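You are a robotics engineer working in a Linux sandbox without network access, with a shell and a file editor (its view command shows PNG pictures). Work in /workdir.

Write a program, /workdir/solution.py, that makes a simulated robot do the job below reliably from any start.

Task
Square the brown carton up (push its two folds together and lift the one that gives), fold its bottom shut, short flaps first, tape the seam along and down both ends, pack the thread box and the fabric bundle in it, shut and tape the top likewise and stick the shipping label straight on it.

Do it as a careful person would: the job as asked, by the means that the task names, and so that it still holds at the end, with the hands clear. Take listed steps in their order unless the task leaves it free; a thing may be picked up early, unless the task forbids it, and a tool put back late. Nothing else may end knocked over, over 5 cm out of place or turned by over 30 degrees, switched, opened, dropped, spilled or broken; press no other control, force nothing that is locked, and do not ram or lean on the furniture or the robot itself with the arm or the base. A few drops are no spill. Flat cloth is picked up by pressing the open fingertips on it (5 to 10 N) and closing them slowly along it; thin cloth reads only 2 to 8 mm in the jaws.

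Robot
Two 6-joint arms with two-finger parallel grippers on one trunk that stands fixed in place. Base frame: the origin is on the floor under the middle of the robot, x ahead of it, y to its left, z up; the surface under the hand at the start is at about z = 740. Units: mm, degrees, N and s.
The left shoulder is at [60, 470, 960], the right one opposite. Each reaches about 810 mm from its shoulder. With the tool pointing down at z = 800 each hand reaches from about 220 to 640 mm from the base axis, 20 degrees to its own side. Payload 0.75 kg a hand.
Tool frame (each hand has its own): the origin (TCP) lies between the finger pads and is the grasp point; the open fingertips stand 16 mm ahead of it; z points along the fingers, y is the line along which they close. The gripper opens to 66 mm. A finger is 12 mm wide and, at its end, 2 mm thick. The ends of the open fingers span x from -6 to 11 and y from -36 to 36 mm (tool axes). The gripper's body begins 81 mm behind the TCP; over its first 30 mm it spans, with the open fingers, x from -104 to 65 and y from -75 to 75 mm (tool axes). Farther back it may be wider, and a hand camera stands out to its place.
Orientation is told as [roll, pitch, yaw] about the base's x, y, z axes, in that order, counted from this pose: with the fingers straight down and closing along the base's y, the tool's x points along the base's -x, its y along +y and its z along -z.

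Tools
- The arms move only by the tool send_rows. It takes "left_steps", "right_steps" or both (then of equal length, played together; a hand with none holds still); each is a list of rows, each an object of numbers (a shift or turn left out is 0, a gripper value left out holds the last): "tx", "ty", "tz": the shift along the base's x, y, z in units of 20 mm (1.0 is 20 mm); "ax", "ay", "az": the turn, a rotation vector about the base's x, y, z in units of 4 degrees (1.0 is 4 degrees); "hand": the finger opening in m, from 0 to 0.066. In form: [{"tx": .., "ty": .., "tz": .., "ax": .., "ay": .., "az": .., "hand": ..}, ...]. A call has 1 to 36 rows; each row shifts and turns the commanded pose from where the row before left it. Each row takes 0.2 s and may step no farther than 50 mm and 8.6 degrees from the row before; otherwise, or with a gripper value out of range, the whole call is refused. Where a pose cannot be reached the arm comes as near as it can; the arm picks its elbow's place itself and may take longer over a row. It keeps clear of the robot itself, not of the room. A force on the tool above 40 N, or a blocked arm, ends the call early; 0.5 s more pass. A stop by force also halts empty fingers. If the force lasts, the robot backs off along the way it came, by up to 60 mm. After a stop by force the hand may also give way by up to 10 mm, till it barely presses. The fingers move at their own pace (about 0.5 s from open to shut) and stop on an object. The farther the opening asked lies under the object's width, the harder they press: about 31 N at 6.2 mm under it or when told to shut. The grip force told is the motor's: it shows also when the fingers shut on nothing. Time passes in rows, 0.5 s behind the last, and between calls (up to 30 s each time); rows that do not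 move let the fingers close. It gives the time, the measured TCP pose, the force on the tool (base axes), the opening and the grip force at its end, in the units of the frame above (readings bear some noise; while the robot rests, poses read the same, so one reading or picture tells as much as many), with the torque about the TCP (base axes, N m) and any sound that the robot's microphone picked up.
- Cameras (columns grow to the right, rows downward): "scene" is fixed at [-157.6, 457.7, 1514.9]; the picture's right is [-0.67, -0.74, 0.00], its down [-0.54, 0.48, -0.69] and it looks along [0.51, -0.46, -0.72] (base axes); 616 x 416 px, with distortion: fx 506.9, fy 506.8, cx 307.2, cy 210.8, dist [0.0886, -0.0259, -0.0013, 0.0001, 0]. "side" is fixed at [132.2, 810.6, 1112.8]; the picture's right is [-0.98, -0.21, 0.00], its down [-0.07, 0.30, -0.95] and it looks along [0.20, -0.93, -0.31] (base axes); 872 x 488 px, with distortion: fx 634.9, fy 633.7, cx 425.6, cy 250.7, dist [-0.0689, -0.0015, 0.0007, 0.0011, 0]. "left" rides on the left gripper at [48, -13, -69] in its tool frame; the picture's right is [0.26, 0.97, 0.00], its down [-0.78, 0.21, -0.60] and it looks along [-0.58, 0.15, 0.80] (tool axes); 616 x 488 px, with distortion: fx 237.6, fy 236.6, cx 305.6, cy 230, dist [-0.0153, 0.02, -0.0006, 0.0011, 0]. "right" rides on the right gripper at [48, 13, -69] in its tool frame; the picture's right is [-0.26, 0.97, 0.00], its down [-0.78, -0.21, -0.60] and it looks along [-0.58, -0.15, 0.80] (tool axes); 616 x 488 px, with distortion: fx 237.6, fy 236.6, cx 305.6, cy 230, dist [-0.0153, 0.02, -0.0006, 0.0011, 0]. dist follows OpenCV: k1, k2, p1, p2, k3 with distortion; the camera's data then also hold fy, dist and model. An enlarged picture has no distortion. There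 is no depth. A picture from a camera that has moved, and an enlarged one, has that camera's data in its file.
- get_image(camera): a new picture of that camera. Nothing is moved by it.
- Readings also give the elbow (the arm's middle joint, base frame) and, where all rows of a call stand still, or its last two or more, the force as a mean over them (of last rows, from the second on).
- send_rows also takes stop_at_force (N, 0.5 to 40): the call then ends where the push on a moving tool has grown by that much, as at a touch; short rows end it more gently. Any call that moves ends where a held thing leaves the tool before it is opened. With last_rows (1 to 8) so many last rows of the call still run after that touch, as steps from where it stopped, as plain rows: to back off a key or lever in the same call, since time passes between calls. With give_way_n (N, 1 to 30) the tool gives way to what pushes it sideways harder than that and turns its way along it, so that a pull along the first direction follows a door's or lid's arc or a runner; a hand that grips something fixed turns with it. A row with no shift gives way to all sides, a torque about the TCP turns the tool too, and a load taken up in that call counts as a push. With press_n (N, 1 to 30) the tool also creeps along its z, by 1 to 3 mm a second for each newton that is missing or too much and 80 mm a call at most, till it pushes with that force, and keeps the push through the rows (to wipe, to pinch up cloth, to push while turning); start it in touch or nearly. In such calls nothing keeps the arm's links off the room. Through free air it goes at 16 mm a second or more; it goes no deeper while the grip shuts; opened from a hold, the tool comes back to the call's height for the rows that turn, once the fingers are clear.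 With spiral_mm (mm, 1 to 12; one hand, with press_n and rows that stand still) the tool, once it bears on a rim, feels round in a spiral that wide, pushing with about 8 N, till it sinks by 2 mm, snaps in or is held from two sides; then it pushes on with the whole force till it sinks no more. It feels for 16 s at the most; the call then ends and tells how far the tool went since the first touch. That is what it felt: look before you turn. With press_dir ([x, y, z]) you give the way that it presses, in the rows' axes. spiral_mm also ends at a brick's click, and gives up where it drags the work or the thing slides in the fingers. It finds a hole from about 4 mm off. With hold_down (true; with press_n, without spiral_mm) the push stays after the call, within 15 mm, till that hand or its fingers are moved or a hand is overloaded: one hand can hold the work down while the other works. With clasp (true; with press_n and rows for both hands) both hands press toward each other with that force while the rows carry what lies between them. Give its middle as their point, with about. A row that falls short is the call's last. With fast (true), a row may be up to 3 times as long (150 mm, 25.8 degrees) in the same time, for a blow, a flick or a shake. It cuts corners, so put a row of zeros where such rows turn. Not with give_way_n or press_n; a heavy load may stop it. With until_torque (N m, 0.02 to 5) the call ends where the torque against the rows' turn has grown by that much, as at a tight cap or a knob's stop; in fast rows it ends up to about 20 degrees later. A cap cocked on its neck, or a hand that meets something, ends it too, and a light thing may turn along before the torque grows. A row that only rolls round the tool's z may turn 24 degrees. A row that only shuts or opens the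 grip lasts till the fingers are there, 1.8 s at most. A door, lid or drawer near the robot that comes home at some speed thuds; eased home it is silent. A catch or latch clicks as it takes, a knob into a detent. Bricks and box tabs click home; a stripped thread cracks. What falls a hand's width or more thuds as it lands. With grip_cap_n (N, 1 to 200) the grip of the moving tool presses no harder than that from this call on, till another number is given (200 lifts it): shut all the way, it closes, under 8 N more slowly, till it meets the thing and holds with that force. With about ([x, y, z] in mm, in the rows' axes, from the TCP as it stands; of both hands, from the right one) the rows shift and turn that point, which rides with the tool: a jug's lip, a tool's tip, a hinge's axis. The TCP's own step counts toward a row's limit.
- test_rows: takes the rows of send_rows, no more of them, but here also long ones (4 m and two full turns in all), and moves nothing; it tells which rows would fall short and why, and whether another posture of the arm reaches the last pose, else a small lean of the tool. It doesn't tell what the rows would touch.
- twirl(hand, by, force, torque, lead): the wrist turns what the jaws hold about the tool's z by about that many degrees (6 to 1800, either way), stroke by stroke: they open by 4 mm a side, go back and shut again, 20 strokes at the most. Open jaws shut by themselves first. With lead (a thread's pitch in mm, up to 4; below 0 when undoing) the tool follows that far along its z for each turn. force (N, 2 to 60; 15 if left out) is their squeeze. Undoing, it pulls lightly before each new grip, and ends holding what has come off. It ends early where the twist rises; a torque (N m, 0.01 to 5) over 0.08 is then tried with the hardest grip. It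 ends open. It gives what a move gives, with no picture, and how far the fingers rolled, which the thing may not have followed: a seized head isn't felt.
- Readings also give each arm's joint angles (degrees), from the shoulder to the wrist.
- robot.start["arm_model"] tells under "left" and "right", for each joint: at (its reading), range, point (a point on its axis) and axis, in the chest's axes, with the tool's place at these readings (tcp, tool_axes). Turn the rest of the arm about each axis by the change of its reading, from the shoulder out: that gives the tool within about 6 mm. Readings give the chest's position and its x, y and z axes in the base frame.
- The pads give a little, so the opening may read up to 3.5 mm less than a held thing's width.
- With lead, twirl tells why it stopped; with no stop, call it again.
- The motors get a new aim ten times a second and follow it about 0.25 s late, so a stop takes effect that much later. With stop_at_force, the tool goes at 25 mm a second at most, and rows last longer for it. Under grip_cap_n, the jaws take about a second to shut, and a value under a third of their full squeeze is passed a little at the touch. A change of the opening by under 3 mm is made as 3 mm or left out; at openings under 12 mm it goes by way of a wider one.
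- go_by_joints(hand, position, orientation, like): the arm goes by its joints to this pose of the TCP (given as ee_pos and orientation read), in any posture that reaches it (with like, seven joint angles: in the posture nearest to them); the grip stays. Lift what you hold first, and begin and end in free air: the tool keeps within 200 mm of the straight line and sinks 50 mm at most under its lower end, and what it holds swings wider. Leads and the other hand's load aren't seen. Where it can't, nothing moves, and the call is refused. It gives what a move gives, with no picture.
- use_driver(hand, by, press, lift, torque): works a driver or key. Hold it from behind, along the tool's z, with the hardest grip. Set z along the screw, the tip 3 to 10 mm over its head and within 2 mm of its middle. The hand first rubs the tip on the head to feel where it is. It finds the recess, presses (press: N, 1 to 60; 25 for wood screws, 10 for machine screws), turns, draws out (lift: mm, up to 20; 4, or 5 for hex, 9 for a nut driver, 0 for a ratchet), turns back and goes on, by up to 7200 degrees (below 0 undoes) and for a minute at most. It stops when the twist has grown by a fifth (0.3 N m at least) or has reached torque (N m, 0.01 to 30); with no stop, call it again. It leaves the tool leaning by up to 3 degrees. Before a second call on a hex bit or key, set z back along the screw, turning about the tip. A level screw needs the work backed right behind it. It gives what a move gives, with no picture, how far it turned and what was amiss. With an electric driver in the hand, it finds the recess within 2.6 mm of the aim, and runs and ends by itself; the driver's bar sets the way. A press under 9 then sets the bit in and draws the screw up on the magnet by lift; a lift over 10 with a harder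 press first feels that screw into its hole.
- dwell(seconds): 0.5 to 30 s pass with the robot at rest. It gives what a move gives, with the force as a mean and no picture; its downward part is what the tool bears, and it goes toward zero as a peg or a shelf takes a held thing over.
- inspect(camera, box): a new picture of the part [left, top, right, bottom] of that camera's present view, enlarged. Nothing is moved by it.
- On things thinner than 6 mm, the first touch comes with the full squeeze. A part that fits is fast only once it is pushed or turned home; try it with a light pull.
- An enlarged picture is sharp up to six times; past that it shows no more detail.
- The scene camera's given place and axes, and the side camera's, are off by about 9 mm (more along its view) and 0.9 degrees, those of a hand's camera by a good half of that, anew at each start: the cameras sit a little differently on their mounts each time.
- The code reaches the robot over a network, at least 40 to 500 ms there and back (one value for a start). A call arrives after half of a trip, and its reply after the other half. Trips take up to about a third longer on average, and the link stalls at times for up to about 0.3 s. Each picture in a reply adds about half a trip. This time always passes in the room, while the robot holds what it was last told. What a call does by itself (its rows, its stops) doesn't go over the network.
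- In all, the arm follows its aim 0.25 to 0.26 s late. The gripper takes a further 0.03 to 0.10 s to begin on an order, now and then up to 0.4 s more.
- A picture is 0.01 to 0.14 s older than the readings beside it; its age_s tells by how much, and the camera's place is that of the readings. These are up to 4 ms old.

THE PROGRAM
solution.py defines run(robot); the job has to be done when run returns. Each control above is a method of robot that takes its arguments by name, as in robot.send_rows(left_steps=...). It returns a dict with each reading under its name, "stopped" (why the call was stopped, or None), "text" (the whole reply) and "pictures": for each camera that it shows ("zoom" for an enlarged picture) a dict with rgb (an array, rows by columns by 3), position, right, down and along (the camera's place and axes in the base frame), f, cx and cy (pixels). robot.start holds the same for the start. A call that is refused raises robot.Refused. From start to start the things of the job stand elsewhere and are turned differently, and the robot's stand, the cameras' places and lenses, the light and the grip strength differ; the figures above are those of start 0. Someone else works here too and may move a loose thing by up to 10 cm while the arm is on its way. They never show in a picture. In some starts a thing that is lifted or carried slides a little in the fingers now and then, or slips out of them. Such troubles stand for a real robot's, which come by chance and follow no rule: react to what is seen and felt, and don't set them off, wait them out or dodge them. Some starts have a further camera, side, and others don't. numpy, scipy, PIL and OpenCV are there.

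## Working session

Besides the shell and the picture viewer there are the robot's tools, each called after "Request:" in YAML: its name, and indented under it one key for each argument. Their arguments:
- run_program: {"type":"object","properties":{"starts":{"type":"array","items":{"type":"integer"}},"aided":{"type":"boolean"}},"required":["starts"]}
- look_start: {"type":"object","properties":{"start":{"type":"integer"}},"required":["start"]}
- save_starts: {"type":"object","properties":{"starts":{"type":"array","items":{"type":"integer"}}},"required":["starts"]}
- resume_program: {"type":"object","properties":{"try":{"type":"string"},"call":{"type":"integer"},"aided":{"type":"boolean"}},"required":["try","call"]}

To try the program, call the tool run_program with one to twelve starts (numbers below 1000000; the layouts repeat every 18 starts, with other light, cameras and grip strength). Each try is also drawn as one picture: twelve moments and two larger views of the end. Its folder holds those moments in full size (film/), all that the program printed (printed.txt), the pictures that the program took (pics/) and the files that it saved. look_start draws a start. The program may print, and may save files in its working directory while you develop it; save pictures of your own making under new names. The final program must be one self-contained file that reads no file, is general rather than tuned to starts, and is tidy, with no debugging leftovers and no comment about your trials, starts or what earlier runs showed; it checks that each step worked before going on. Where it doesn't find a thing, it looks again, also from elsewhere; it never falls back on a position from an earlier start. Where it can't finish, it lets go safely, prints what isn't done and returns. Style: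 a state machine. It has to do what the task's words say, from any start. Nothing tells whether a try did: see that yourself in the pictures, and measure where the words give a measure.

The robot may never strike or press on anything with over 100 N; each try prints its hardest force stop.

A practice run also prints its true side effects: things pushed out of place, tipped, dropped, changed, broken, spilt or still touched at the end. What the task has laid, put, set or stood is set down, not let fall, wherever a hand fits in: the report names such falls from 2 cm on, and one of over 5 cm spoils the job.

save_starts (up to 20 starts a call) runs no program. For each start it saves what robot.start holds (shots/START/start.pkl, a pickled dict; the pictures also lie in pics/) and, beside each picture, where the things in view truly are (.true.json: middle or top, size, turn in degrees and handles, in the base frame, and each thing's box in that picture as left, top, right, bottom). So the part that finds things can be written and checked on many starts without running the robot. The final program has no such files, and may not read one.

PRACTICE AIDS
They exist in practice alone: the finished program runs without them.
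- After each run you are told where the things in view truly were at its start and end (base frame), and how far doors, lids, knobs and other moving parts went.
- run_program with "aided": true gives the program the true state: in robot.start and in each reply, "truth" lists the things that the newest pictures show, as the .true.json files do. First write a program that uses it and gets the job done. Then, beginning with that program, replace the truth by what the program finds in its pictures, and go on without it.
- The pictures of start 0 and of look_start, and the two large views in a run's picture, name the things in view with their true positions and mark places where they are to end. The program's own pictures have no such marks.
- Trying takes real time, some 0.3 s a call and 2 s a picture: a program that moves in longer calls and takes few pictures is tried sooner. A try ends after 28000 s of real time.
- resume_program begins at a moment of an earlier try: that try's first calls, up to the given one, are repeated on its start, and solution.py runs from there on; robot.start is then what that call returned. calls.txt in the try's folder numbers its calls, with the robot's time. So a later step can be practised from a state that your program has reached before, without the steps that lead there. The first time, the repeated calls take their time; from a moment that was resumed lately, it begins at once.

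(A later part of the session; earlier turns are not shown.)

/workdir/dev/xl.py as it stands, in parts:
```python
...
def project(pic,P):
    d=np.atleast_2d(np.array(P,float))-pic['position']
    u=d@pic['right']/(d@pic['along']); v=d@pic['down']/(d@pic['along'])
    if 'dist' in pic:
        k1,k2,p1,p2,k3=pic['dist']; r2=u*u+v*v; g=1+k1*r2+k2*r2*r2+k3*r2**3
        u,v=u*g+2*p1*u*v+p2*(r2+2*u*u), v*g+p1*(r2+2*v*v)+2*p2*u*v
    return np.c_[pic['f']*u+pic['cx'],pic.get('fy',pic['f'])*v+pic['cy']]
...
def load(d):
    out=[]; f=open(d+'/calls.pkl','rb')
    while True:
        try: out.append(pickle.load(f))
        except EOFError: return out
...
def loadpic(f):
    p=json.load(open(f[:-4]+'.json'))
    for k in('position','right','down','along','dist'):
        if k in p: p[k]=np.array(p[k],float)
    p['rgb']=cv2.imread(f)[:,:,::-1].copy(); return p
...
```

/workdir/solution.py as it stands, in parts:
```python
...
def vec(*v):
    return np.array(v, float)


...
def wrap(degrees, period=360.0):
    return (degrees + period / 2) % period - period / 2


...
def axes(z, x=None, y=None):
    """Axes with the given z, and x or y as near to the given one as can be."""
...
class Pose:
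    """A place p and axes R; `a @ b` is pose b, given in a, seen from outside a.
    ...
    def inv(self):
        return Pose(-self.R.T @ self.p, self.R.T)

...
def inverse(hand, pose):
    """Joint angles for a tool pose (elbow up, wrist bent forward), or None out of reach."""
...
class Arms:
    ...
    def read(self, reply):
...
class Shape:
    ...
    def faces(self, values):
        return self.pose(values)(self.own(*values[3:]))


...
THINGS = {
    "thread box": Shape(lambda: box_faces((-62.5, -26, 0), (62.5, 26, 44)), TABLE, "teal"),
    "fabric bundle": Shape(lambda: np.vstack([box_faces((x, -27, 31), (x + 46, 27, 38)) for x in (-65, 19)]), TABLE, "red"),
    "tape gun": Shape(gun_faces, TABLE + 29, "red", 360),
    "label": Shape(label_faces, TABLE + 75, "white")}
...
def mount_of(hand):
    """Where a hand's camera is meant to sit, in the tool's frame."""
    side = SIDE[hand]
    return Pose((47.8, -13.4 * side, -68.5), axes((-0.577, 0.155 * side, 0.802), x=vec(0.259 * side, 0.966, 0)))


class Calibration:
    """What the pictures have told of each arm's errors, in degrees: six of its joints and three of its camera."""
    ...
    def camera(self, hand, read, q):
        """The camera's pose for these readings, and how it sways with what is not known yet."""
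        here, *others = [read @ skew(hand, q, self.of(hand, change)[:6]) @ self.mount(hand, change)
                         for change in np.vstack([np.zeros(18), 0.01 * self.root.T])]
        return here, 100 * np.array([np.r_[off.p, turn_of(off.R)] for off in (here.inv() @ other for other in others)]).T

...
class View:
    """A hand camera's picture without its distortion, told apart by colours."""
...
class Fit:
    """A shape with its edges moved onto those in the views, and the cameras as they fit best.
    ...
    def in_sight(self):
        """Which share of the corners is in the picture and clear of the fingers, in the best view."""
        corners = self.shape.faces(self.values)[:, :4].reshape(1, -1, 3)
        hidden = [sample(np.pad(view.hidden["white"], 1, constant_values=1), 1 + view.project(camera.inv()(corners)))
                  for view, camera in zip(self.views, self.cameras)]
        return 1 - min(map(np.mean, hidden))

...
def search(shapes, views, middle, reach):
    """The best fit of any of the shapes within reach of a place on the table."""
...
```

View /tmp/a.png

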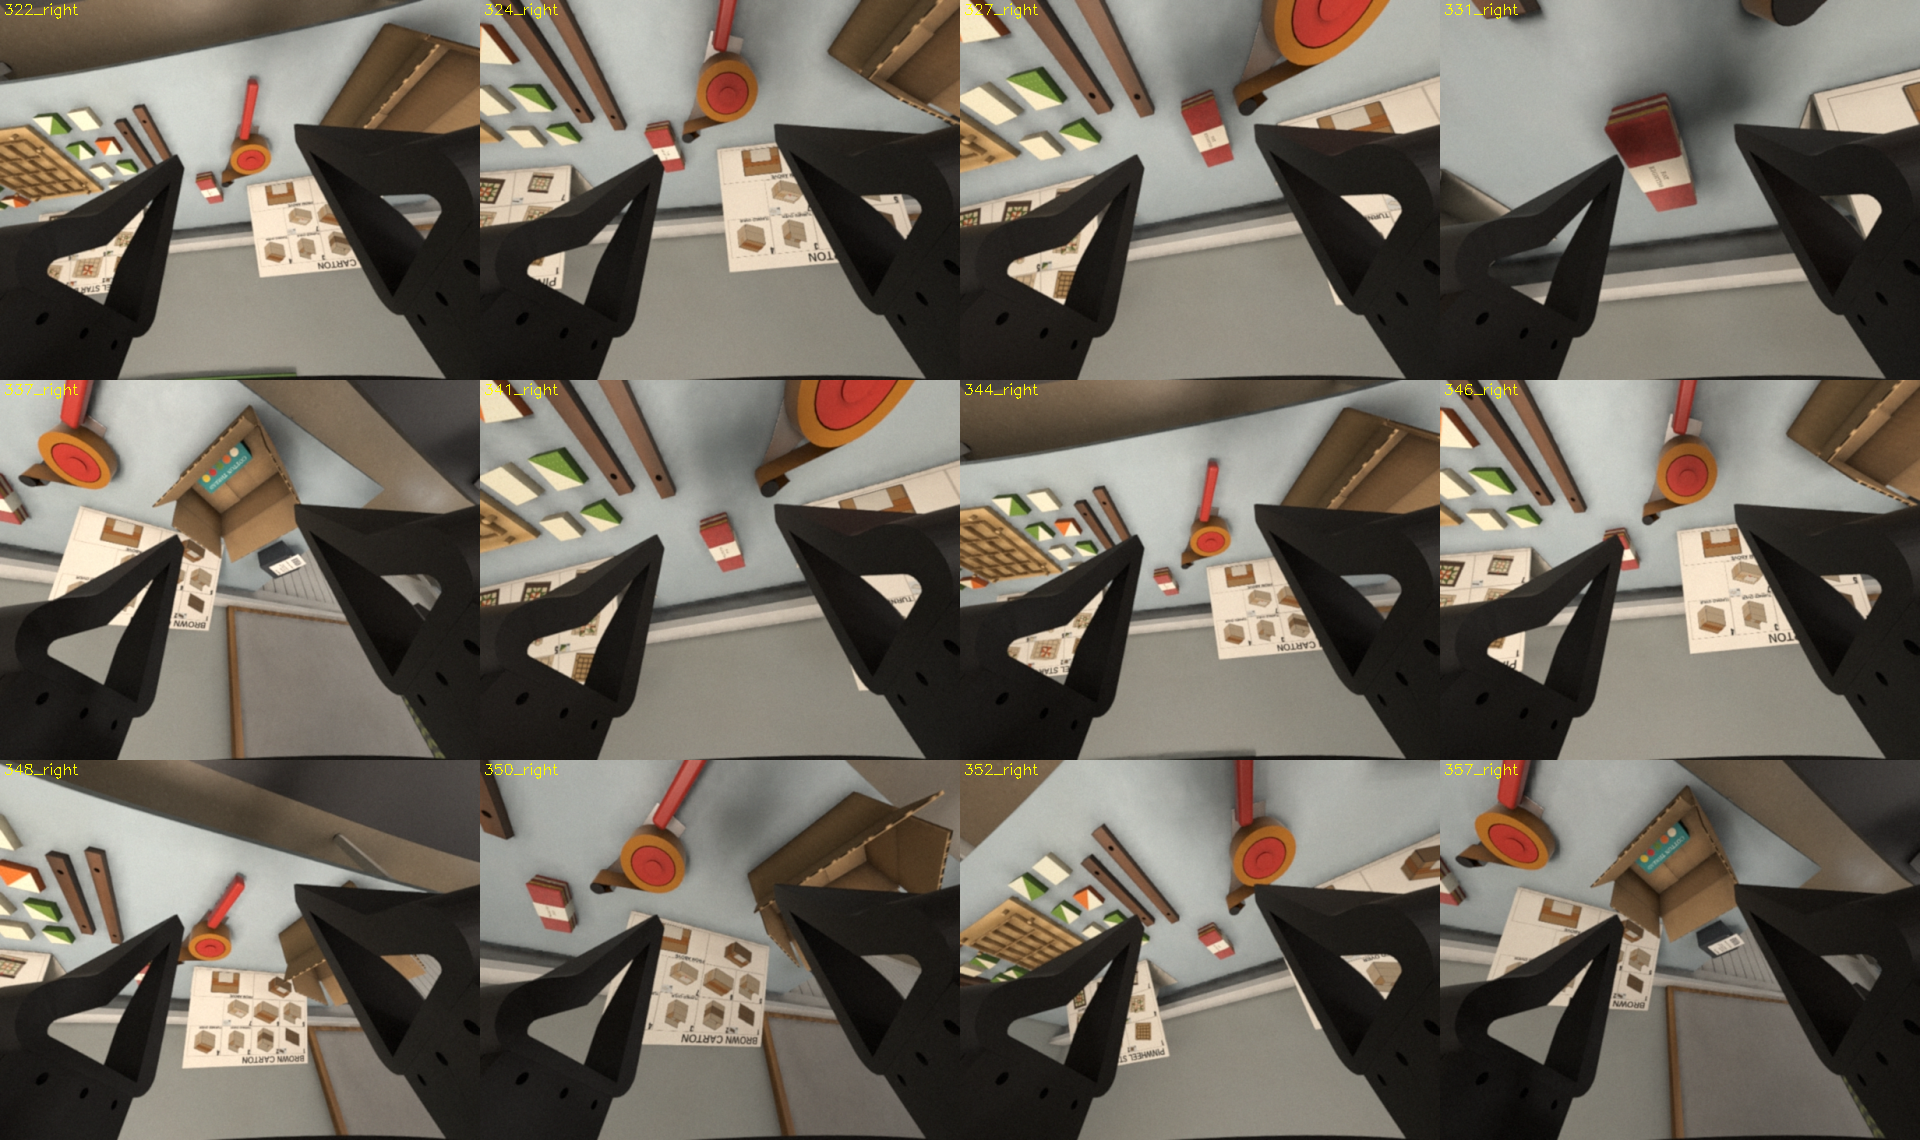

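```bash
cd /workdir; cat dev/xl.py; cat > dev/bun.py <<'E'
import sys,glob,os,json
sys.path.insert(0,'/workdir/dev'); from xl import loadpic
exec(open(sys.argv[1]).read())
def mk(f,hand='right'):
    p=loadpic(f); read=Pose(p['position'],axes(p['along'],x=vec(*p['right'])))@mount_of(hand).inv()
    return View(p,hand,66,inverse(hand,read),Calibration())
ims=[]
for n in (322,324,327,331,341,344,350,352,361):
    v=mk('/workdir/runs/100_start255/pics/%d_right.png'%n); S=THINGS['fabric bundle']
    fit=search([S],[v],vec(640,-490,740),150)
    print(n,fit.values.round(),round(fit.found,2),fit.sought,round(fit.merit,1),round(fit.in_sight(),2))
    P=v.project(fit.cameras[0].inv()(S.faces(fit.values))); c=P.reshape(-1,2).mean(0); k=4 if n!=331 else 1.6
    M=np.array([[k,0,160-k*c[0]],[0,k,160-k*c[1]]])
    a=cv2.warpAffine(v.rgb,M,(320,320),flags=cv2.INTER_CUBIC); b=cv2.warpAffine((v.colours['red']*255).astype(np.uint8),M,(320,320)); b=np.dstack([b,b,b])
    for f in P: cv2.polylines(b,[np.round(f*k+M[:,2]).astype(np.int32)],True,(0,255,0))
    ims.append(np.vstack([a,b]))
cv2.imwrite('/tmp/a.png',np.vstack([np.hstack(ims[:5]),np.hstack(ims[5:]+[0*ims[0]])])[:,:,::-1])
E
python3 dev/bun.py solution.py; python3 -c "
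import json;print(json.load(open('runs/100_start255/pics/341_right.json')))"
```

```text
"""exploration helpers (dev only)"""
import numpy as np, cv2, json
from scipy.spatial.transform import Rotation as Rot
np.set_printoptions(precision=1,suppress=True,linewidth=160)
R0=np.diag([-1.,1,-1])
def rpy2R(o): return Rot.from_euler('xyz',o,degrees=True).as_matrix()@R0
def R2rpy(R): return Rot.from_matrix(R@R0).as_euler('xyz',degrees=True)
def rv(v): return Rot.from_rotvec(np.radians(np.array(v,float))).as_matrix()
def unit(v): v=np.array(v,float); return v/np.linalg.norm(v)
def frame(z,y=None,x=None):
    z=unit(z)
    if y is not None:
        y=np.array(y,float); y=unit(y-z*(y@z)); x=np.cross(y,z)
    else:
        x=np.array(x,float); x=unit(x-z*(x@z)); y=np.cross(z,x)
    return np.c_[x,y,z]
class X:
    def __init__(s,robot,cmd=None):
        s.r=robot; s.last=robot.start
        s.cmd={h:[np.array(s.last[h+'_ee_pos'],float),rpy2R(s.last[h+'_orientation'])] for h in('left','right')}
        if cmd: s.cmd=cmd
    def pose(s,h): return np.array(s.last[h+'_ee_pos'],float),rpy2R(s.last[h+'_orientation'])
    def show(s,tag=''):
        o=s.last
        for h in('left','right'):
            print(tag,h[0],'t',o.get('t'),'p',o[h+'_ee_pos'],'cmd',s.cmd[h][0],'o',o[h+'_orientation'],R2rpy(s.cmd[h][1]),'F',o[h+'_ft_force'],'g',o[h+'_grip_width'],o[h+'_grasp_force'],o['stopped'] or '')
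    def rows(s,h,p,R,n,hand=None):
        p0,Ra=s.cmd[h]
        p=p0 if p is None else np.array(p,float); R=Ra if R is None else R
        d=(p-p0)/n/20; w=np.degrees(Rot.from_matrix(R@Ra.T).as_rotvec())/n/4
        row=dict(tx=d[0],ty=d[1],tz=d[2],ax=w[0],ay=w[1],az=w[2])
        row={k:float(v) for k,v in row.items()}
        if hand is not None: row['hand']=hand/1000
        s.cmd[h]=[p,R]
        return [dict(row) for _ in range(n)]
    def need(s,h,p,R,step,turn):
        p0,Ra=s.cmd[h]
        a=0 if p is None else np.linalg.norm(np.array(p)-p0)/step
        b=0 if R is None else np.degrees(Rot.from_matrix(R@Ra.T).magnitude())/turn
        return max(1,int(np.ceil(max(a,b))))
    def move(s,left=None,right=None,step=30,turn=6,n=None,quiet=False,**kw):
        t={h:(tuple(v)+(None,None))[:3] for h,v in(('left',left),('right',right)) if v is not None}
        n=n or max(s.need(h,v[0],v[1],step,turn) for h,v in t.items())
        rows={h:s.rows(h,v[0],v[1],n,v[2]) for h,v in t.items()}
        for i in range(0,n,36):
            s.last=s.r.send_rows(**{h+'_steps':v[i:i+36] for h,v in rows.items()},**kw)
            if s.last['stopped']: break
        if not quiet: s.show()
        return s.last
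    def truth(s,cam='scene',names=None):
        o=s.r.get_image(camera=cam)
        for t in o.get('truth',[]):
            if names is None or any(n in t['name'] for n in names):
                print('   T',t['name'].replace('brown carton','C'),{k:v for k,v in t.items() if k in('centre','top','yaw','tilt','now','pivot')})
        return o
def project(pic,P):
    d=np.atleast_2d(np.array(P,float))-pic['position']
    u=d@pic['right']/(d@pic['along']); v=d@pic['down']/(d@pic['along'])
    if 'dist' in pic:
        k1,k2,p1,p2,k3=pic['dist']; r2=u*u+v*v; g=1+k1*r2+k2*r2*r2+k3*r2**3
        u,v=u*g+2*p1*u*v+p2*(r2+2*u*u), v*g+p1*(r2+2*v*v)+2*p2*u*v
    return np.c_[pic['f']*u+pic['cx'],pic.get('fy',pic['f'])*v+pic['cy']]
def zoom(robot,cam,P,size):
    pic=robot.start['pictures'].get(cam) if cam in('scene','side') else None
    pic=pic or robot.get_image(camera=cam)['pictures'][cam]
    c=project(pic,P)[0]; s=size*pic['f']/((np.array(P)-pic['position'])@pic['along'])
    H,W=pic['rgb'].shape[:2]; sx=s*W/H
    return robot.inspect(camera=cam,box=[int(max(0,c[0]-sx/2)),int(max(0,c[1]-s/2)),int(min(W,c[0]+sx/2)),int(min(H,c[1]+s/2))])
import sys
def log():
    sys.stdout=open('log.txt','w',buffering=1)
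def tip2tcp(tip,R): return np.array(tip,float)-16*R[:,2]
def brief(o,tag=''):
    s=tag
    for t in o.get('truth',[]):
        n=t['name']
        if n=='brown carton': s+=f" C{t['centre']} yaw{t['yaw']} tilt{t['tilt']}"
        elif n.startswith('brown carton') and 'now' in t: s+=' '+''.join(w[0] for w in n.split()[2:])+('K' if 'back' in n else '')+f"={t['now']:.0f}"
    print(s)
import pickle
class Rec:
    """wraps the robot, pickles every call"""
    def __init__(s,r):
        s._r=r; s.start=r.start; s.Refused=r.Refused; s._f=open('calls.pkl','wb'); s._n=0
        s._put('start',{},r.start)
    def _put(s,name,kw,o):
        c={k:v for k,v in o.items() if k!='pictures'}
        c['pictures']={k:{a:b for a,b in p.items() if a!='rgb'} for k,p in o.get('pictures',{}).items()}
        pickle.dump((name,kw,c),s._f); s._f.flush()
    def __getattr__(s,name):
        def f(**kw):
            o=getattr(s._r,name)(**kw); s._n+=1; s._put(name,kw,o)
            w=[str(o.get('stopped'))[:90]]*bool(o.get('stopped'))+[k[:12]+str(v)[:80] for k,v in o.items() if 'out of reach' in k or 'sound' in k or 'heard' in k]
            if w: print('  !!',s._n,w)
            return o
        return f
def load(d):
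    out=[]; f=open(d+'/calls.pkl','rb')
    while True:
        try: out.append(pickle.load(f))
        except EOFError: return out
def _show(s,tag=''):
    o=s.last; t=f"{tag}#{getattr(s.r,'_n','')}"
    for h in('left','right'):
        p=np.array(o[h+'_ee_pos'])
        t+=f" {h[0]} {np.round(p).astype(int)} e{np.round(p-s.cmd[h][0]).astype(int)} F{np.round(o[h+'_ft_force']).astype(int)} g{o[h+'_grip_width']:.0f}"
    print(' '.join(t.split()),o['stopped'] or '',[ (k,v) for k,v in o.items() if 'reach' in k or 'sound' in k or 'heard' in k] or '')
X.show=_show
def _rel(s,left=None,right=None,n=None,step=10,**kw):
    """relative move: (shift, rotvec deg, hand)"""
    t={}
    for h,v in(('left',left),('right',right)):
        if v is None: continue
        v=(tuple(v)+(None,None))[:3]
        t[h]=(s.cmd[h][0]+np.array(v[0] if v[0] is not None else [0,0,0.]), rv(v[1])@s.cmd[h][1] if v[1] is not None else None, v[2])
    return s.move(**t,n=n,step=step,**kw)
X.rel=_rel
def _sync(s,h=None):
    for k in([h] if h else('left','right')): s.cmd[k]=list(s.pose(k))
X.sync=_sync
def loadpic(f):
    p=json.load(open(f[:-4]+'.json'))
    for k in('position','right','down','along','dist'):
        if k in p: p[k]=np.array(p[k],float)
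    p['rgb']=cv2.imread(f)[:,:,::-1].copy(); return p
def rectify(pic,o,ex,ey,xr,yr,res=0.4,grid=20):
    xs=np.arange(xr[0],xr[1],res); ys=np.arange(yr[1],yr[0],-res)
    Xg,Yg=np.meshgrid(xs,ys); P=np.array(o)+Xg[...,None]*np.array(ex)+Yg[...,None]*np.array(ey)
    uv=project(pic,P.reshape(-1,3)).reshape(Xg.shape+(2,)).astype(np.float32)
    im=cv2.remap(pic['rgb'][:,:,::-1].copy(),uv[...,0],uv[...,1],cv2.INTER_CUBIC)
    if grid:
        ov=im.copy()
        for v in range(int(np.ceil(xr[0]/grid)*grid),int(xr[1]),grid):
            c=int((v-xr[0])/res); cv2.line(ov,(c,0),(c,im.shape[0]),(255,255,0),1); cv2.putText(im,str(v),(c+1,10),0,0.35,(0,255,255),1)
        for v in range(int(np.ceil(yr[0]/grid)*grid),int(yr[1]),grid):
            c=int((yr[1]-v)/res); cv2.line(ov,(0,c),(im.shape[1],c),(255,255,0),1); cv2.putText(im,str(v),(1,c-1),0,0.35,(0,255,255),1)
        im=cv2.addWeighted(im,0.75,ov,0.25,0)
    return im
322 [ 476. -353.    9.] 0.38 91.0 5.2 1.0
{'position': [461.0, -467.5, 1023.3], 'right': [0.34, 0.9377, 0.0717], 'down': [0.6093, -0.2777, 0.7427], 'along': [0.7163, -0.2088, -0.6658], 'f': 237.6, 'cx': 305.6, 'cy': 230.0, 'fy': 236.6, 'dist': [-0.0153, 0.02, -0.0006, 0.0011, 0], 'model': 'radial', 'age_s': 0.04}Traceback (most recent call last):
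  File "/workdir/dev/bun.py", line 14, in <module>
    a=cv2.warpAffine(v.rgb,M,(320,320),flags=cv2.INTER_CUBIC); b=cv2.warpAffine((v.colours['red']*255).astype(np.uint8),M,(320,320)); b=np.dstack([b,b,b])
                     ^^^^^
AttributeError: 'View' object has no attribute 'rgb'
```

View /tmp/a.png

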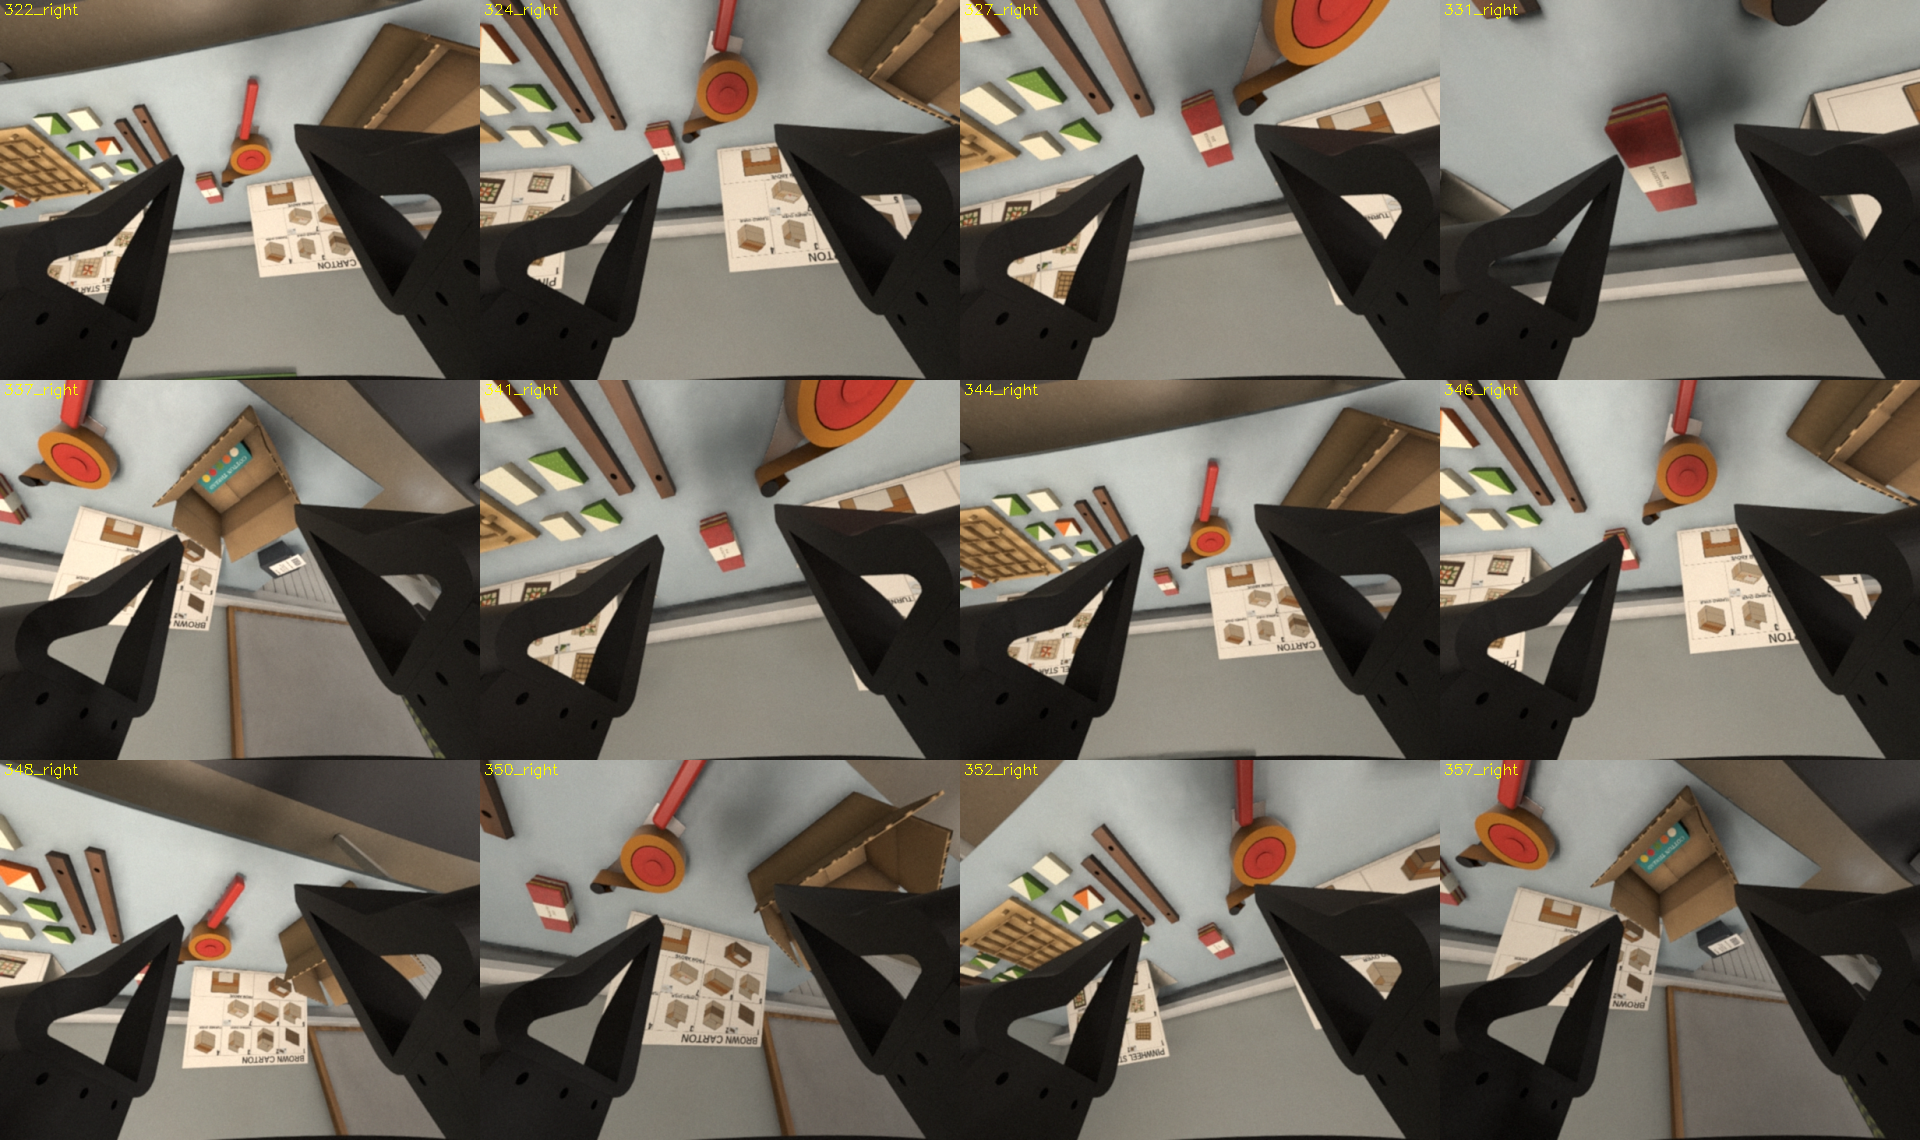

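```bash
cd /workdir; cat > dev/bun.py <<'E'
import sys,glob,os,json
sys.path.insert(0,'/workdir/dev'); from xl import loadpic
exec(open(sys.argv[1]).read())
def mk(f,hand='right'):
    p=loadpic(f); read=Pose(p['position'],axes(p['along'],x=vec(*p['right'])))@mount_of(hand).inv()
    v=View(p,hand,66,inverse(hand,read),Calibration())
    v.rgb=cv2.undistort(p['rgb'],np.array([[p['f'],0,p['cx']],[0,p['fy'],p['cy']],[0,0,1]]),p['dist'],None,np.array([[p['f'],0,p['cx']],[0,p['f'],p['cy']],[0,0,1]]))
    return v
ims=[]
for n in (322,324,327,331,341,344,350,352,361):
    v=mk('/workdir/runs/100_start255/pics/%d_right.png'%n); S=THINGS['fabric bundle']
    fit=search([S],[v],vec(640,-490,740),150)
    print(n,'wide',fit.values.round(),round(fit.found,2),fit.sought,round(fit.merit,1),round(fit.in_sight(),2),end=' | ')
    fit=search([S],[v],vec(660,-510,740),70)
    print('narrow',fit.values.round(),round(fit.found,2),fit.sought,round(fit.merit,1),round(fit.in_sight(),2))
    P=v.project(fit.cameras[0].inv()(S.faces(fit.values))); c=P.reshape(-1,2).mean(0); k=3.5 if n!=331 else 1.6
    M=np.array([[k,0,140-k*c[0]],[0,k,140-k*c[1]]])
    a=cv2.warpAffine(v.rgb,M,(280,280),flags=cv2.INTER_CUBIC); b=cv2.warpAffine((v.colours['red']*255).astype(np.uint8),M,(280,280)); b=np.dstack([b,b,b])
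    for f in P: cv2.polylines(b,[np.round(f*k+M[:,2]).astype(np.int32)],True,(0,255,0))
    ims.append(np.vstack([a,b]))
cv2.imwrite('/tmp/a.png',np.vstack([np.hstack(ims[:5]),np.hstack(ims[5:]+[0*ims[0]])])[:,:,::-1])
E
python3 dev/bun.py solution.py
```

```text
322 wide [ 476. -353.    9.] 0.38 91.0 5.2 1.0 | narrow [ 588. -551.  -96.] 0.51 42.0 2.1 0.62
324 wide [ 648. -509.   -1.] 0.79 73.0 20.0 0.89 | narrow [ 645. -502.   -0.] 0.82 73.0 21.3 0.85
327 wide [ 660. -494.    1.] 0.76 99.0 34.4 1.0 | narrow [ 660. -494.    1.] 0.76 99.0 34.5 1.0
331 wide [ 727. -517.    4.] 0.83 134.0 64.6 1.0 | narrow [ 727. -519.    3.] 0.82 134.0 63.3 1.0
341 wide [ 510. -362.   33.] 0.52 62.0 30.0 0.5 | narrow [ 723. -530.   -0.] 0.69 80.0 14.9 1.0
344 wide [ 475. -352.    8.] 0.37 87.0 4.8 1.0 | narrow [ 612. -577.   40.] 0.29 36.0 -0.5 0.62
350 wide [ 466. -347.   14.] 0.3 147.0 0.9 1.0 | narrow [ 714. -535.    0.] 0.63 71.0 1.9 1.0
352 wide [ 476. -338.  -19.] 0.35 141.0 5.6 1.0 | narrow [ 709. -531.    0.] 0.59 76.0 5.9 1.0
361 wide [ 510. -359.   30.] 0.5 61.0 27.3 0.38 | narrow [ 721. -530.   -0.] 0.67 80.0 12.7 1.0
```

View /tmp/a.png

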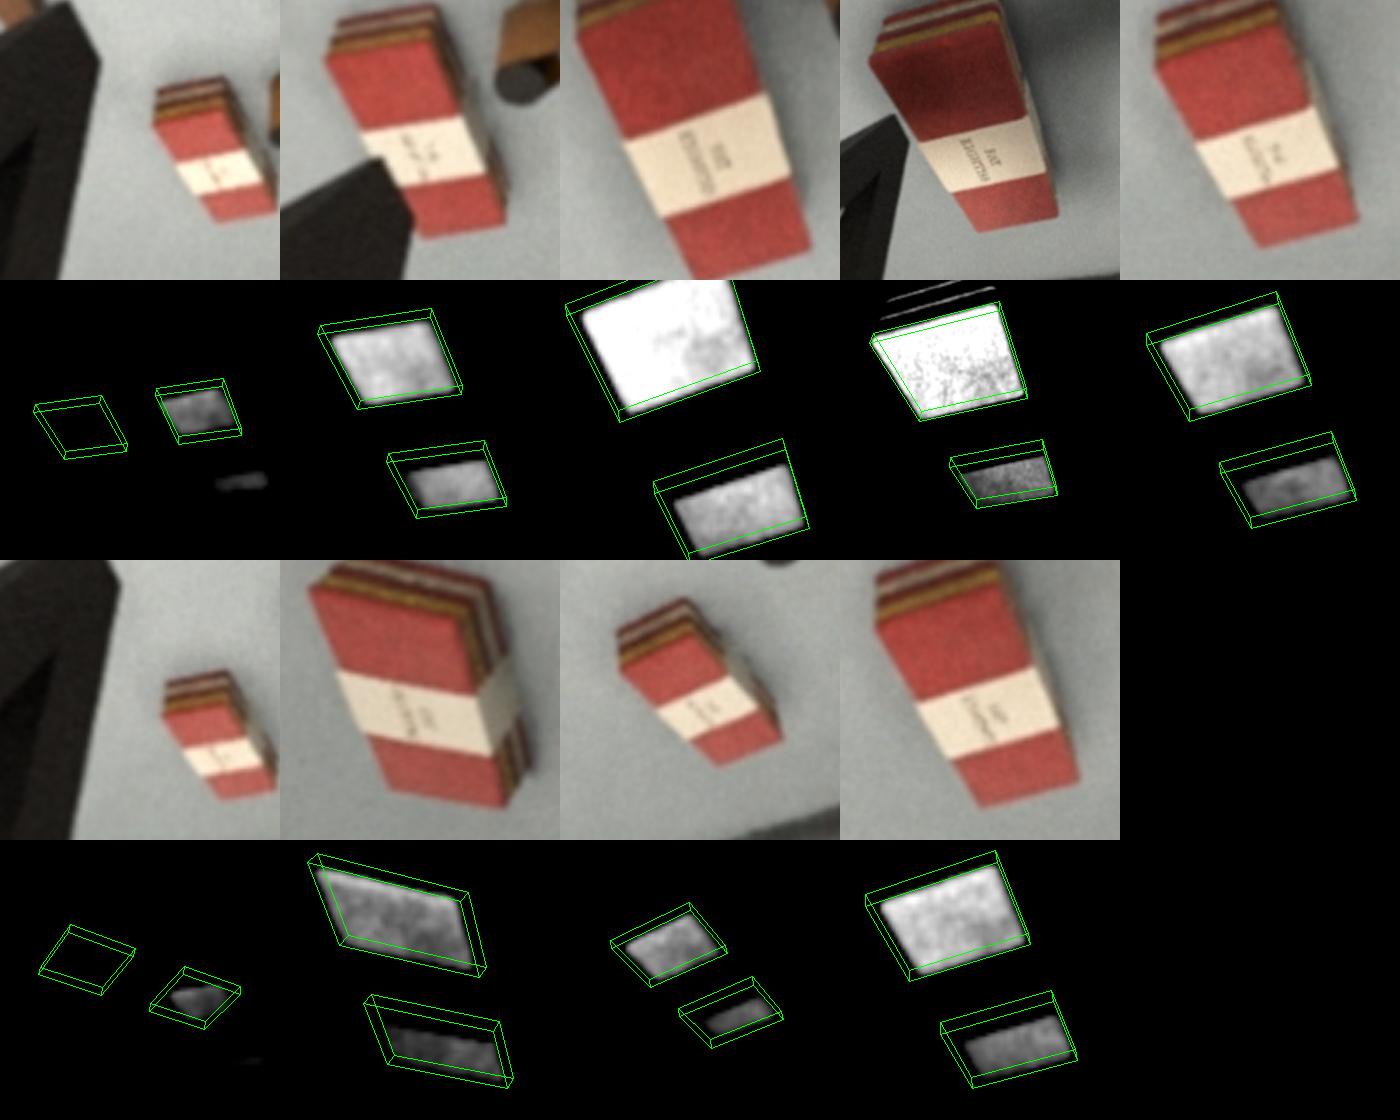

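```bash
cd /workdir; cat src/z_run.py; cat dev/fallen_driver.py; ls runs | tail -42 | tr '\n' ' '; ls runs/100_start255; nproc
```

```text
# ---------------------------------------------------------------- the state machine

def look_at_carton(job):
    """Sees how far the job has got."""
    stance = job.find_carton()
    if stance == "lying":
        return next_when_lying(job)
    if stance == "tipped":
        return stand_on_bottom
    job.end = stance
    return next_when_standing(job)


def start_over(job):
    """Opens the fingers, draws the hands back along them and lifts them clear."""
    arms = job.arms
    for hand in HANDS:
        arms.carry(hand, 0)
    arms.move({h: Pose(arms.at[h].p, arms.at[h].R) for h in HANDS}, rows=4,
              grips={h: arms.opening[h] + 30 for h in HANDS}, grip_cap_n=200)
    for _ in range(2):
        if arms.shift({h: (-45 * arms.at[h].R[:, 2] + 30 * EZ) * (arms.tip(h)[2] < TABLE + 280) for h in HANDS}, step=12):
            break
    arms.settle(HANDS)
    return look_at_carton


# The state that follows a trouble in a state, if not start_over: what a hand holds is first set down.
AFTER_TROUBLE = {**dict.fromkeys((take_gun, fetch_gun, leave_seam, return_gun), lift_gun),
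                 **dict.fromkeys((line_up_gun, tape_far_half, tape_near_half), leave_seam),
                 pack: put_back, carry_label: lift_label, start_over: look_at_carton}
# How often a state is tried for an end of the carton, if not 7 times.
PATIENCE = {look_at_carton: 60, start_over: 30, snap_open: 12, place_flat: 12}


class Job:
    """What the states share."""

    def __init__(self, robot):
        self.robot, self.arms = robot, Arms(robot)
        self.eyes = Eyes(robot, self.arms)
        self.stances, self.end, self.retries = ("lying",), "bottom", 0
        self.splayed, self.sealed, self.packed = set(), set(), set()
        self.strip_sounded_right, self.taken = {}, {}
        self.opening_place = self.gun_home = self.roller = self.pinch = self.label = self.lost = None
        self.gun_hold, self.wiped = gun_hold(), False

    @property
    def box(self):
        return self.eyes.pose("carton")

    @property
    def wall(self):
        return max(self.eyes.seen["carton"].values[3], 0)

    @property
    def flaps(self):
        return dict(zip(FLAPS, self.eyes.seen["carton"].values[4:]))

    @staticmethod
    def must(worked, otherwise):
        if not worked:
            raise Trouble(otherwise)

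    def find_carton(self, hands=HANDS):
        """Looks for the carton with these hands' cameras, and tells its stance."""
        possible = ("bottom", "tipped", "top") if "bottom" in self.sealed else ("lying", "bottom")
        self.stances = (self.eyes.carton(self.stances, possible, hands),)
        return self.stances[0]

    def undone(self):
        steps = {"the bottom is not shut and taped": "bottom" in self.sealed,
                 **{"the %s is not packed" % name: name in self.packed for name in GOODS},
                 "the top is not shut and taped": "top" in self.sealed,
                 "the tape gun is not back in its place": not self.gun_home,
                 "the label is not stuck on": self.label and self.wiped,
                 "the label is not straight": not self.label or abs(wrap(self.label.yaw - self.box.yaw, 180)) < 10}
        return [step for step, done in steps.items() if not done]

    def approach(self, name, places, grips=None):
        """Takes the open hands to their places() near a thing, and looks at it again from there. Gives its pose.

        A thing that can't be seen from there is looked for anew, and trusted if that finds it where it was.
        """
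        for _ in range(3):
            before, hands = self.eyes.pose(name), list(places())
            self.arms.travel(places(), dict.fromkeys(hands, WIDE))
            if not self.eyes.again(name, hands):
                lost, self.lost = self.lost, before
                self.must(lost and lost.gap(before)[0] < 12, "the %s is no longer where it was" % name)
            if max(before.gap(self.eyes.pose(name)) / vec(18, 6)) < 1:
                self.must(self.arms.move(places(), rows=3, grips=grips), "met something near the " + name)
                self.arms.settle(hands)
                self.note("approached")
                return self.eyes.pose(name)
        raise Trouble("the %s does not keep still" % name)


def run(robot):
    job, state, visits, troubles, given_up = Job(robot), look_at_carton, Counter(), 0, False
    while state and not (given_up and state is look_at_carton):
        job.retries = visits[state, job.end]
        visits[state, job.end] += 1
        job.note(state)
        try:
            if job.retries >= PATIENCE.get(state, 7):
                given_up = True
                raise Trouble("tried too often")
            state = state(job)
        except (Trouble, robot.Refused, ValueError) as trouble:
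            print("%s: %s" % (state.__name__, trouble))
            job.note("trouble")
            state, troubles = AFTER_TROUBLE.get(state, start_over), troubles + 1
            given_up = given_up or troubles > 20
    print("Not done: " + "; ".join(job.undone()) if job.undone() else "Done.")
exec(open('/workdir/dev/ex.py').read())
def run(robot):
    log(); robot=Rec(robot)
    Job.restore=lambda s,r:None; Job.snapshot=lambda s,x:None
    OPT.update(shots=('pregrasp','pinched','drawn','label over','label laid','pressed','out'))
    job=Job(robot)
    job.stances,job.end,job.sealed,job.packed=("top",),"top",{"bottom","top"},set(GOODS)
    job.splayed={"bottom","top"}
    job.strip_sounded_right={"bottom":True,"top":True}
    job.pinch=Pinch(0,0,1)
    job.eyes.seen["label"]=type('F',(),dict(shape=THINGS["label"],values=vec(485,263,34),views=[],cameras=[]))()
    state=look_at_carton; n=0
    try:
        while state and n<14:
            n+=1; job.note(state)
            try: state=state(job)
            except (Trouble, robot.Refused, ValueError) as t:
                print(state.__name__,t); job.note('trouble'); state=AFTER_TROUBLE.get(state,start_over)
        print(job.undone())
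    except Exception: print(traceback.format_exc()[-1200:])
090_start200 090_start201 090_start202 090_start203 091_start0 091_start1 091_start2 091_start3 091_start5 091_start6 092_start0 092_start2 092_start3 092_start5 093_start204 093_start205 093_start206 093_start207 093_start208 093_start209 094_start200 095_start200 096_start200 097_start210 097_start211 097_start212 097_start213 097_start214 097_start215 098_start200 098_start201 098_start216 098_start217 098_start218 098_start219 099_start3 100_start220 100_start221 100_start223 100_start236 100_start237 100_start255 calls.txt
film
film.png
pics
printed.txt
solution.py
2
```

```bash
cd /workdir; ls shots | tr '\n' ' '; python3 - <<'E'
import json,glob
for s in range(18):
    T={}
    for f in glob.glob('/workdir/shots/%d/pics/*.true.json'%s):
        d=json.load(open(f)); d=d if isinstance(d,list) else d.get('things',d)
        for t in d: T[t['name']]=t
    print(s,[(n[:6],T[n].get('centre',T[n].get('top')),T[n].get('yaw')) for n in T if n in('fabric bundle','tape gun','thread box')])
E
```

```text
0 1 10 11 12 13 14 15 16 17 2 3 4 5 6 7 8 9 0 [('thread', [261.0, 295.0, 762.0], -78.0), ('fabric', [465.0, -490.0, 759.0], 2.0)]
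1 [('thread', [454.0, 324.0, 762.0], 162.0), ('fabric', [552.0, -442.0, 759.0], -10.0)]
2 [('thread', [337.0, 265.0, 762.0], -45.0), ('fabric', [489.0, -447.0, 759.0], 2.0)]
3 [('thread', [416.0, 289.0, 762.0], -97.0), ('fabric', [650.0, -484.0, 759.0], 5.0)]
4 [('thread', [401.0, 275.0, 762.0], -87.0), ('fabric', [572.0, -504.0, 759.0], 0.0)]
5 [('thread', [403.0, 295.0, 762.0], -28.0), ('fabric', [568.0, -511.0, 759.0], -1.0)]
6 [('thread', [564.0, 232.0, 762.0], -7.0), ('fabric', [538.0, -492.0, 759.0], 11.0)]
7 [('thread', [398.0, 299.0, 762.0], -66.0), ('fabric', [520.0, -457.0, 759.0], -173.0)]
8 [('thread', [351.0, 240.0, 762.0], 161.0), ('fabric', [565.0, -490.0, 759.0], 2.0)]
9 [('thread', [341.0, 289.0, 762.0], -83.0), ('fabric', [465.0, -490.0, 759.0], 2.0)]
10 [('thread', [379.0, 229.0, 762.0], 172.0), ('fabric', [565.0, -490.0, 759.0], 2.0)]
11 [('thread', [363.0, 278.0, 762.0], -160.0), ('fabric', [465.0, -490.0, 759.0], 2.0)]
12 [('thread', [359.0, 307.0, 762.0], -58.0), ('fabric', [584.0, -406.0, 759.0], -94.0)]
13 [('thread', [456.0, 277.0, 762.0], -112.0), ('fabric', [491.0, -500.0, 759.0], -10.0)]
14 [('thread', [523.0, 310.0, 762.0], -128.0), ('fabric', [493.0, -507.0, 759.0], 6.0)]
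15 [('thread', [324.0, 261.0, 762.0], -130.0), ('fabric', [543.0, -447.0, 759.0], 0.0)]
16 [('thread', [334.0, 281.0, 762.0], -111.0), ('fabric', [534.0, -509.0, 759.0], 7.0)]
17 [('thread', [356.0, 289.0, 762.0], 165.0), ('fabric', [565.0, -490.0, 759.0], 2.0)]
```

```bash
cd /workdir; cat > dev/bset.py <<'E'
"""bset.py program: bundle search over the pictures of the unaided tries"""
import sys,glob,os,json,pickle
os.environ['OMP_NUM_THREADS']='1'; os.environ['OPENBLAS_NUM_THREADS']='1'
sys.path.insert(0,'/workdir/dev'); from xl import loadpic, project
exec(open(sys.argv[1]).read())
cv2.setNumThreads(1)
from multiprocessing import Pool
def truth(s,name):
    for f in glob.glob('/workdir/shots/%d/pics/*.true.json'%(s%18)):
        d=json.load(open(f)); d=d if isinstance(d,list) else d.get('things',d)
        for t in d:
            if t['name']==name: return vec(*t['centre']),t['yaw']
def mk(f,hand='right'):
    p=loadpic(f); read=Pose(p['position'],axes(p['along'],x=vec(*p['right'])))@mount_of(hand).inv()
    return View(p,hand,66,inverse(hand,read),Calibration())
def dataset():
    out=[]
    for d in sorted(sum((glob.glob('/workdir/runs/%s_start*'%r) for r in('090','093','097','098','100')),[])):
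        s=int(d.split('start')[1]); c,yaw=truth(s,'fabric bundle')
        fs=sorted(glob.glob(d+'/pics/*_right.png'),key=lambda f:int(os.path.basename(f).split('_')[0]))
        J=[json.load(open(f[:-4]+'.json')) for f in fs]
        close=[i for i,j in enumerate(J) if np.linalg.norm(j['position']-c)<215 and j['position'][2]<930 and j['position'][1]<-370]
        if not close: print('no close',d); continue
        k=close[0]
        for f,j in list(zip(fs,J))[max(k-4,0):k+1 if s!=255 else k+9]:
            p={a:np.array(b) if isinstance(b,list) else b for a,b in j.items()}
            uv=project(p,c)[0]
            if (c-p['position'])@p['along']>50 and 40<uv[0]<576 and 30<uv[1]<450: out.append((f,c,yaw))
    return out
def one(a):
    f,c,yaw=a; v=mk(f); S=THINGS['fabric bundle']
    dist=np.linalg.norm(v.camera.p-c)
    target=vec(410,-330,740) if dist>400 else c+vec(-20,20,0)
    fit=FIND(S,[v],target,300 if dist>400 else 150)
    ref=Fit(S,vec(c[0],c[1],yaw),[v],(34,24,16,10,6,4,3))
    return f,dist,fit.values,fit.found,fit.in_sight(),fit.merit,c,yaw,ref.in_sight()
FIND=lambda S,views,t,r: search([S],views,t,r)
if len(sys.argv)>2: exec(sys.argv[2])
D=dataset(); R=Pool(2).map(one,D)
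ok=bad=miss=hid=0; F=[]
for f,dist,val,found,sight,merit,c,yaw,rs in R:
    acc=found>0.62 and sight>0.7; err=np.linalg.norm(val[:2]-c[:2]); right=err<115 and abs(wrap(val[2]-yaw,180))<35
    tag='ok' if acc and right else 'BAD' if acc else 'hidden' if rs<0.75 else 'miss'
    ok+=tag=='ok'; bad+=tag=='BAD'; miss+=tag=='miss'; hid+=tag=='hidden'
    if tag=='ok': F.append((dist,found,*(val[:2]-c[:2]),wrap(val[2]-yaw,180)))
    if tag in('BAD','miss'): print(tag,f[14:].replace('/pics/',' '),int(dist),val.round(),round(found,2),round(sight,2),round(merit,1))
print('ok',ok,'bad',bad,'miss',miss,'hidden',hid); F=np.array(F)
for lo,hi in((0,230),(230,400),(400,900)):
    G=F[(F[:,0]>=lo)&(F[:,0]<hi)]; print(lo,len(G),'found pct5/50',np.percentile(G[:,1],[5,50]).round(2).tolist(),'err med',np.median(G[:,2:],0).round(1),'mad',np.median(abs(G[:,2:]-np.median(G[:,2:],0)),0).round(1))
E
time python3 dev/bset.py solution.py
```

```text
miss 090_start199 323_right.png 550 [ 578. -285.    3.] 0.52 1.0 9.8
miss 090_start201 331_right.png 630 [ 478. -340.  -18.] 0.43 1.0 7.8
miss 090_start201 333_right.png 470 [ 469. -320.  -19.] 0.39 0.88 7.0
miss 090_start202 333_right.png 579 [ 468. -410.   25.] 0.36 1.0 4.9
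miss 090_start203 330_right.png 428 [ 459. -341.   -3.] 0.29 0.75 4.3
miss 093_start205 314_right.png 528 [ 601. -316.   25.] 0.42 1.0 5.0
miss 093_start207 202_right.png 657 [ 352. -365.   21.] 0.38 1.0 10.5
miss 093_start209 174_right.png 407 [ 368. -373.   12.] 0.32 1.0 4.9
miss 097_start210 328_right.png 599 [ 390. -372.   37.] 0.45 0.5 16.4
miss 097_start210 331_right.png 559 [ 375. -360.   16.] 0.36 1.0 4.4
miss 097_start213 359_right.png 549 [ 446. -339.   38.] 0.39 1.0 5.7
miss 097_start215 165_right.png 405 [ 486. -318.  -71.] 0.31 0.75 5.2
miss 098_start200 169_right.png 649 [ 379. -347.    2.] 0.41 1.0 8.7
miss 098_start201 317_right.png 631 [ 477. -341.  -19.] 0.43 1.0 7.4
miss 098_start201 320_right.png 468 [ 469. -320.  -20.] 0.4 0.88 7.2
miss 098_start217 325_right.png 554 [ 586. -286.    2.] 0.48 1.0 8.4
miss 098_start218 173_right.png 386 [ 422. -343.   -4.] 0.41 1.0 9.9
miss 098_start219 330_right.png 633 [ 475. -343.  -17.] 0.43 1.0 7.8
miss 098_start219 333_right.png 468 [ 465. -324.  -18.] 0.39 0.88 5.4
miss 100_start220 313_right.png 578 [ 463. -406.   26.] 0.38 1.0 4.7
miss 100_start221 336_right.png 428 [ 460. -340.   -4.] 0.34 0.75 5.0
miss 100_start223 341_right.png 527 [ 605. -311.   28.] 0.42 1.0 5.1
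miss 100_start236 166_right.png 387 [ 421. -344.   -4.] 0.4 1.0 8.9
miss 100_start237 324_right.png 628 [ 468. -343.  -18.] 0.46 1.0 8.5
miss 100_start237 326_right.png 468 [ 587. -449.  -91.] 0.33 1.0 -0.0
miss 100_start255 322_right.png 630 [ 471. -344.  -18.] 0.46 1.0 8.9
miss 100_start255 324_right.png 468 [ 471. -327.  -20.] 0.38 0.88 4.8
miss 100_start255 341_right.png 325 [ 513. -361.   36.] 0.47 0.5 25.9
miss 100_start255 344_right.png 630 [ 471. -344.  -18.] 0.46 1.0 8.6
miss 100_start255 350_right.png 497 [ 461. -332.  -20.] 0.36 1.0 6.4
miss 100_start255 352_right.png 486 [ 476. -335.  -19.] 0.35 1.0 5.6
ok 45 bad 0 miss 31 hidden 9
0 15 found pct5/50 [0.82, 0.84] err med [ 5.1 -2.   0.1] mad [3.9 3.2 2.5]
230 22 found pct5/50 [0.69, 0.79] err med [10.3 -6.5 -1. ] mad [4.8 5.3 3.1]
400 8 found pct5/50 [0.78, 0.82] err med [10.3 -3.9  0.5] mad [6.5 8.9 1.4]
real	0m30.377s
user	0m55.464s
sys	0m0.903s
```

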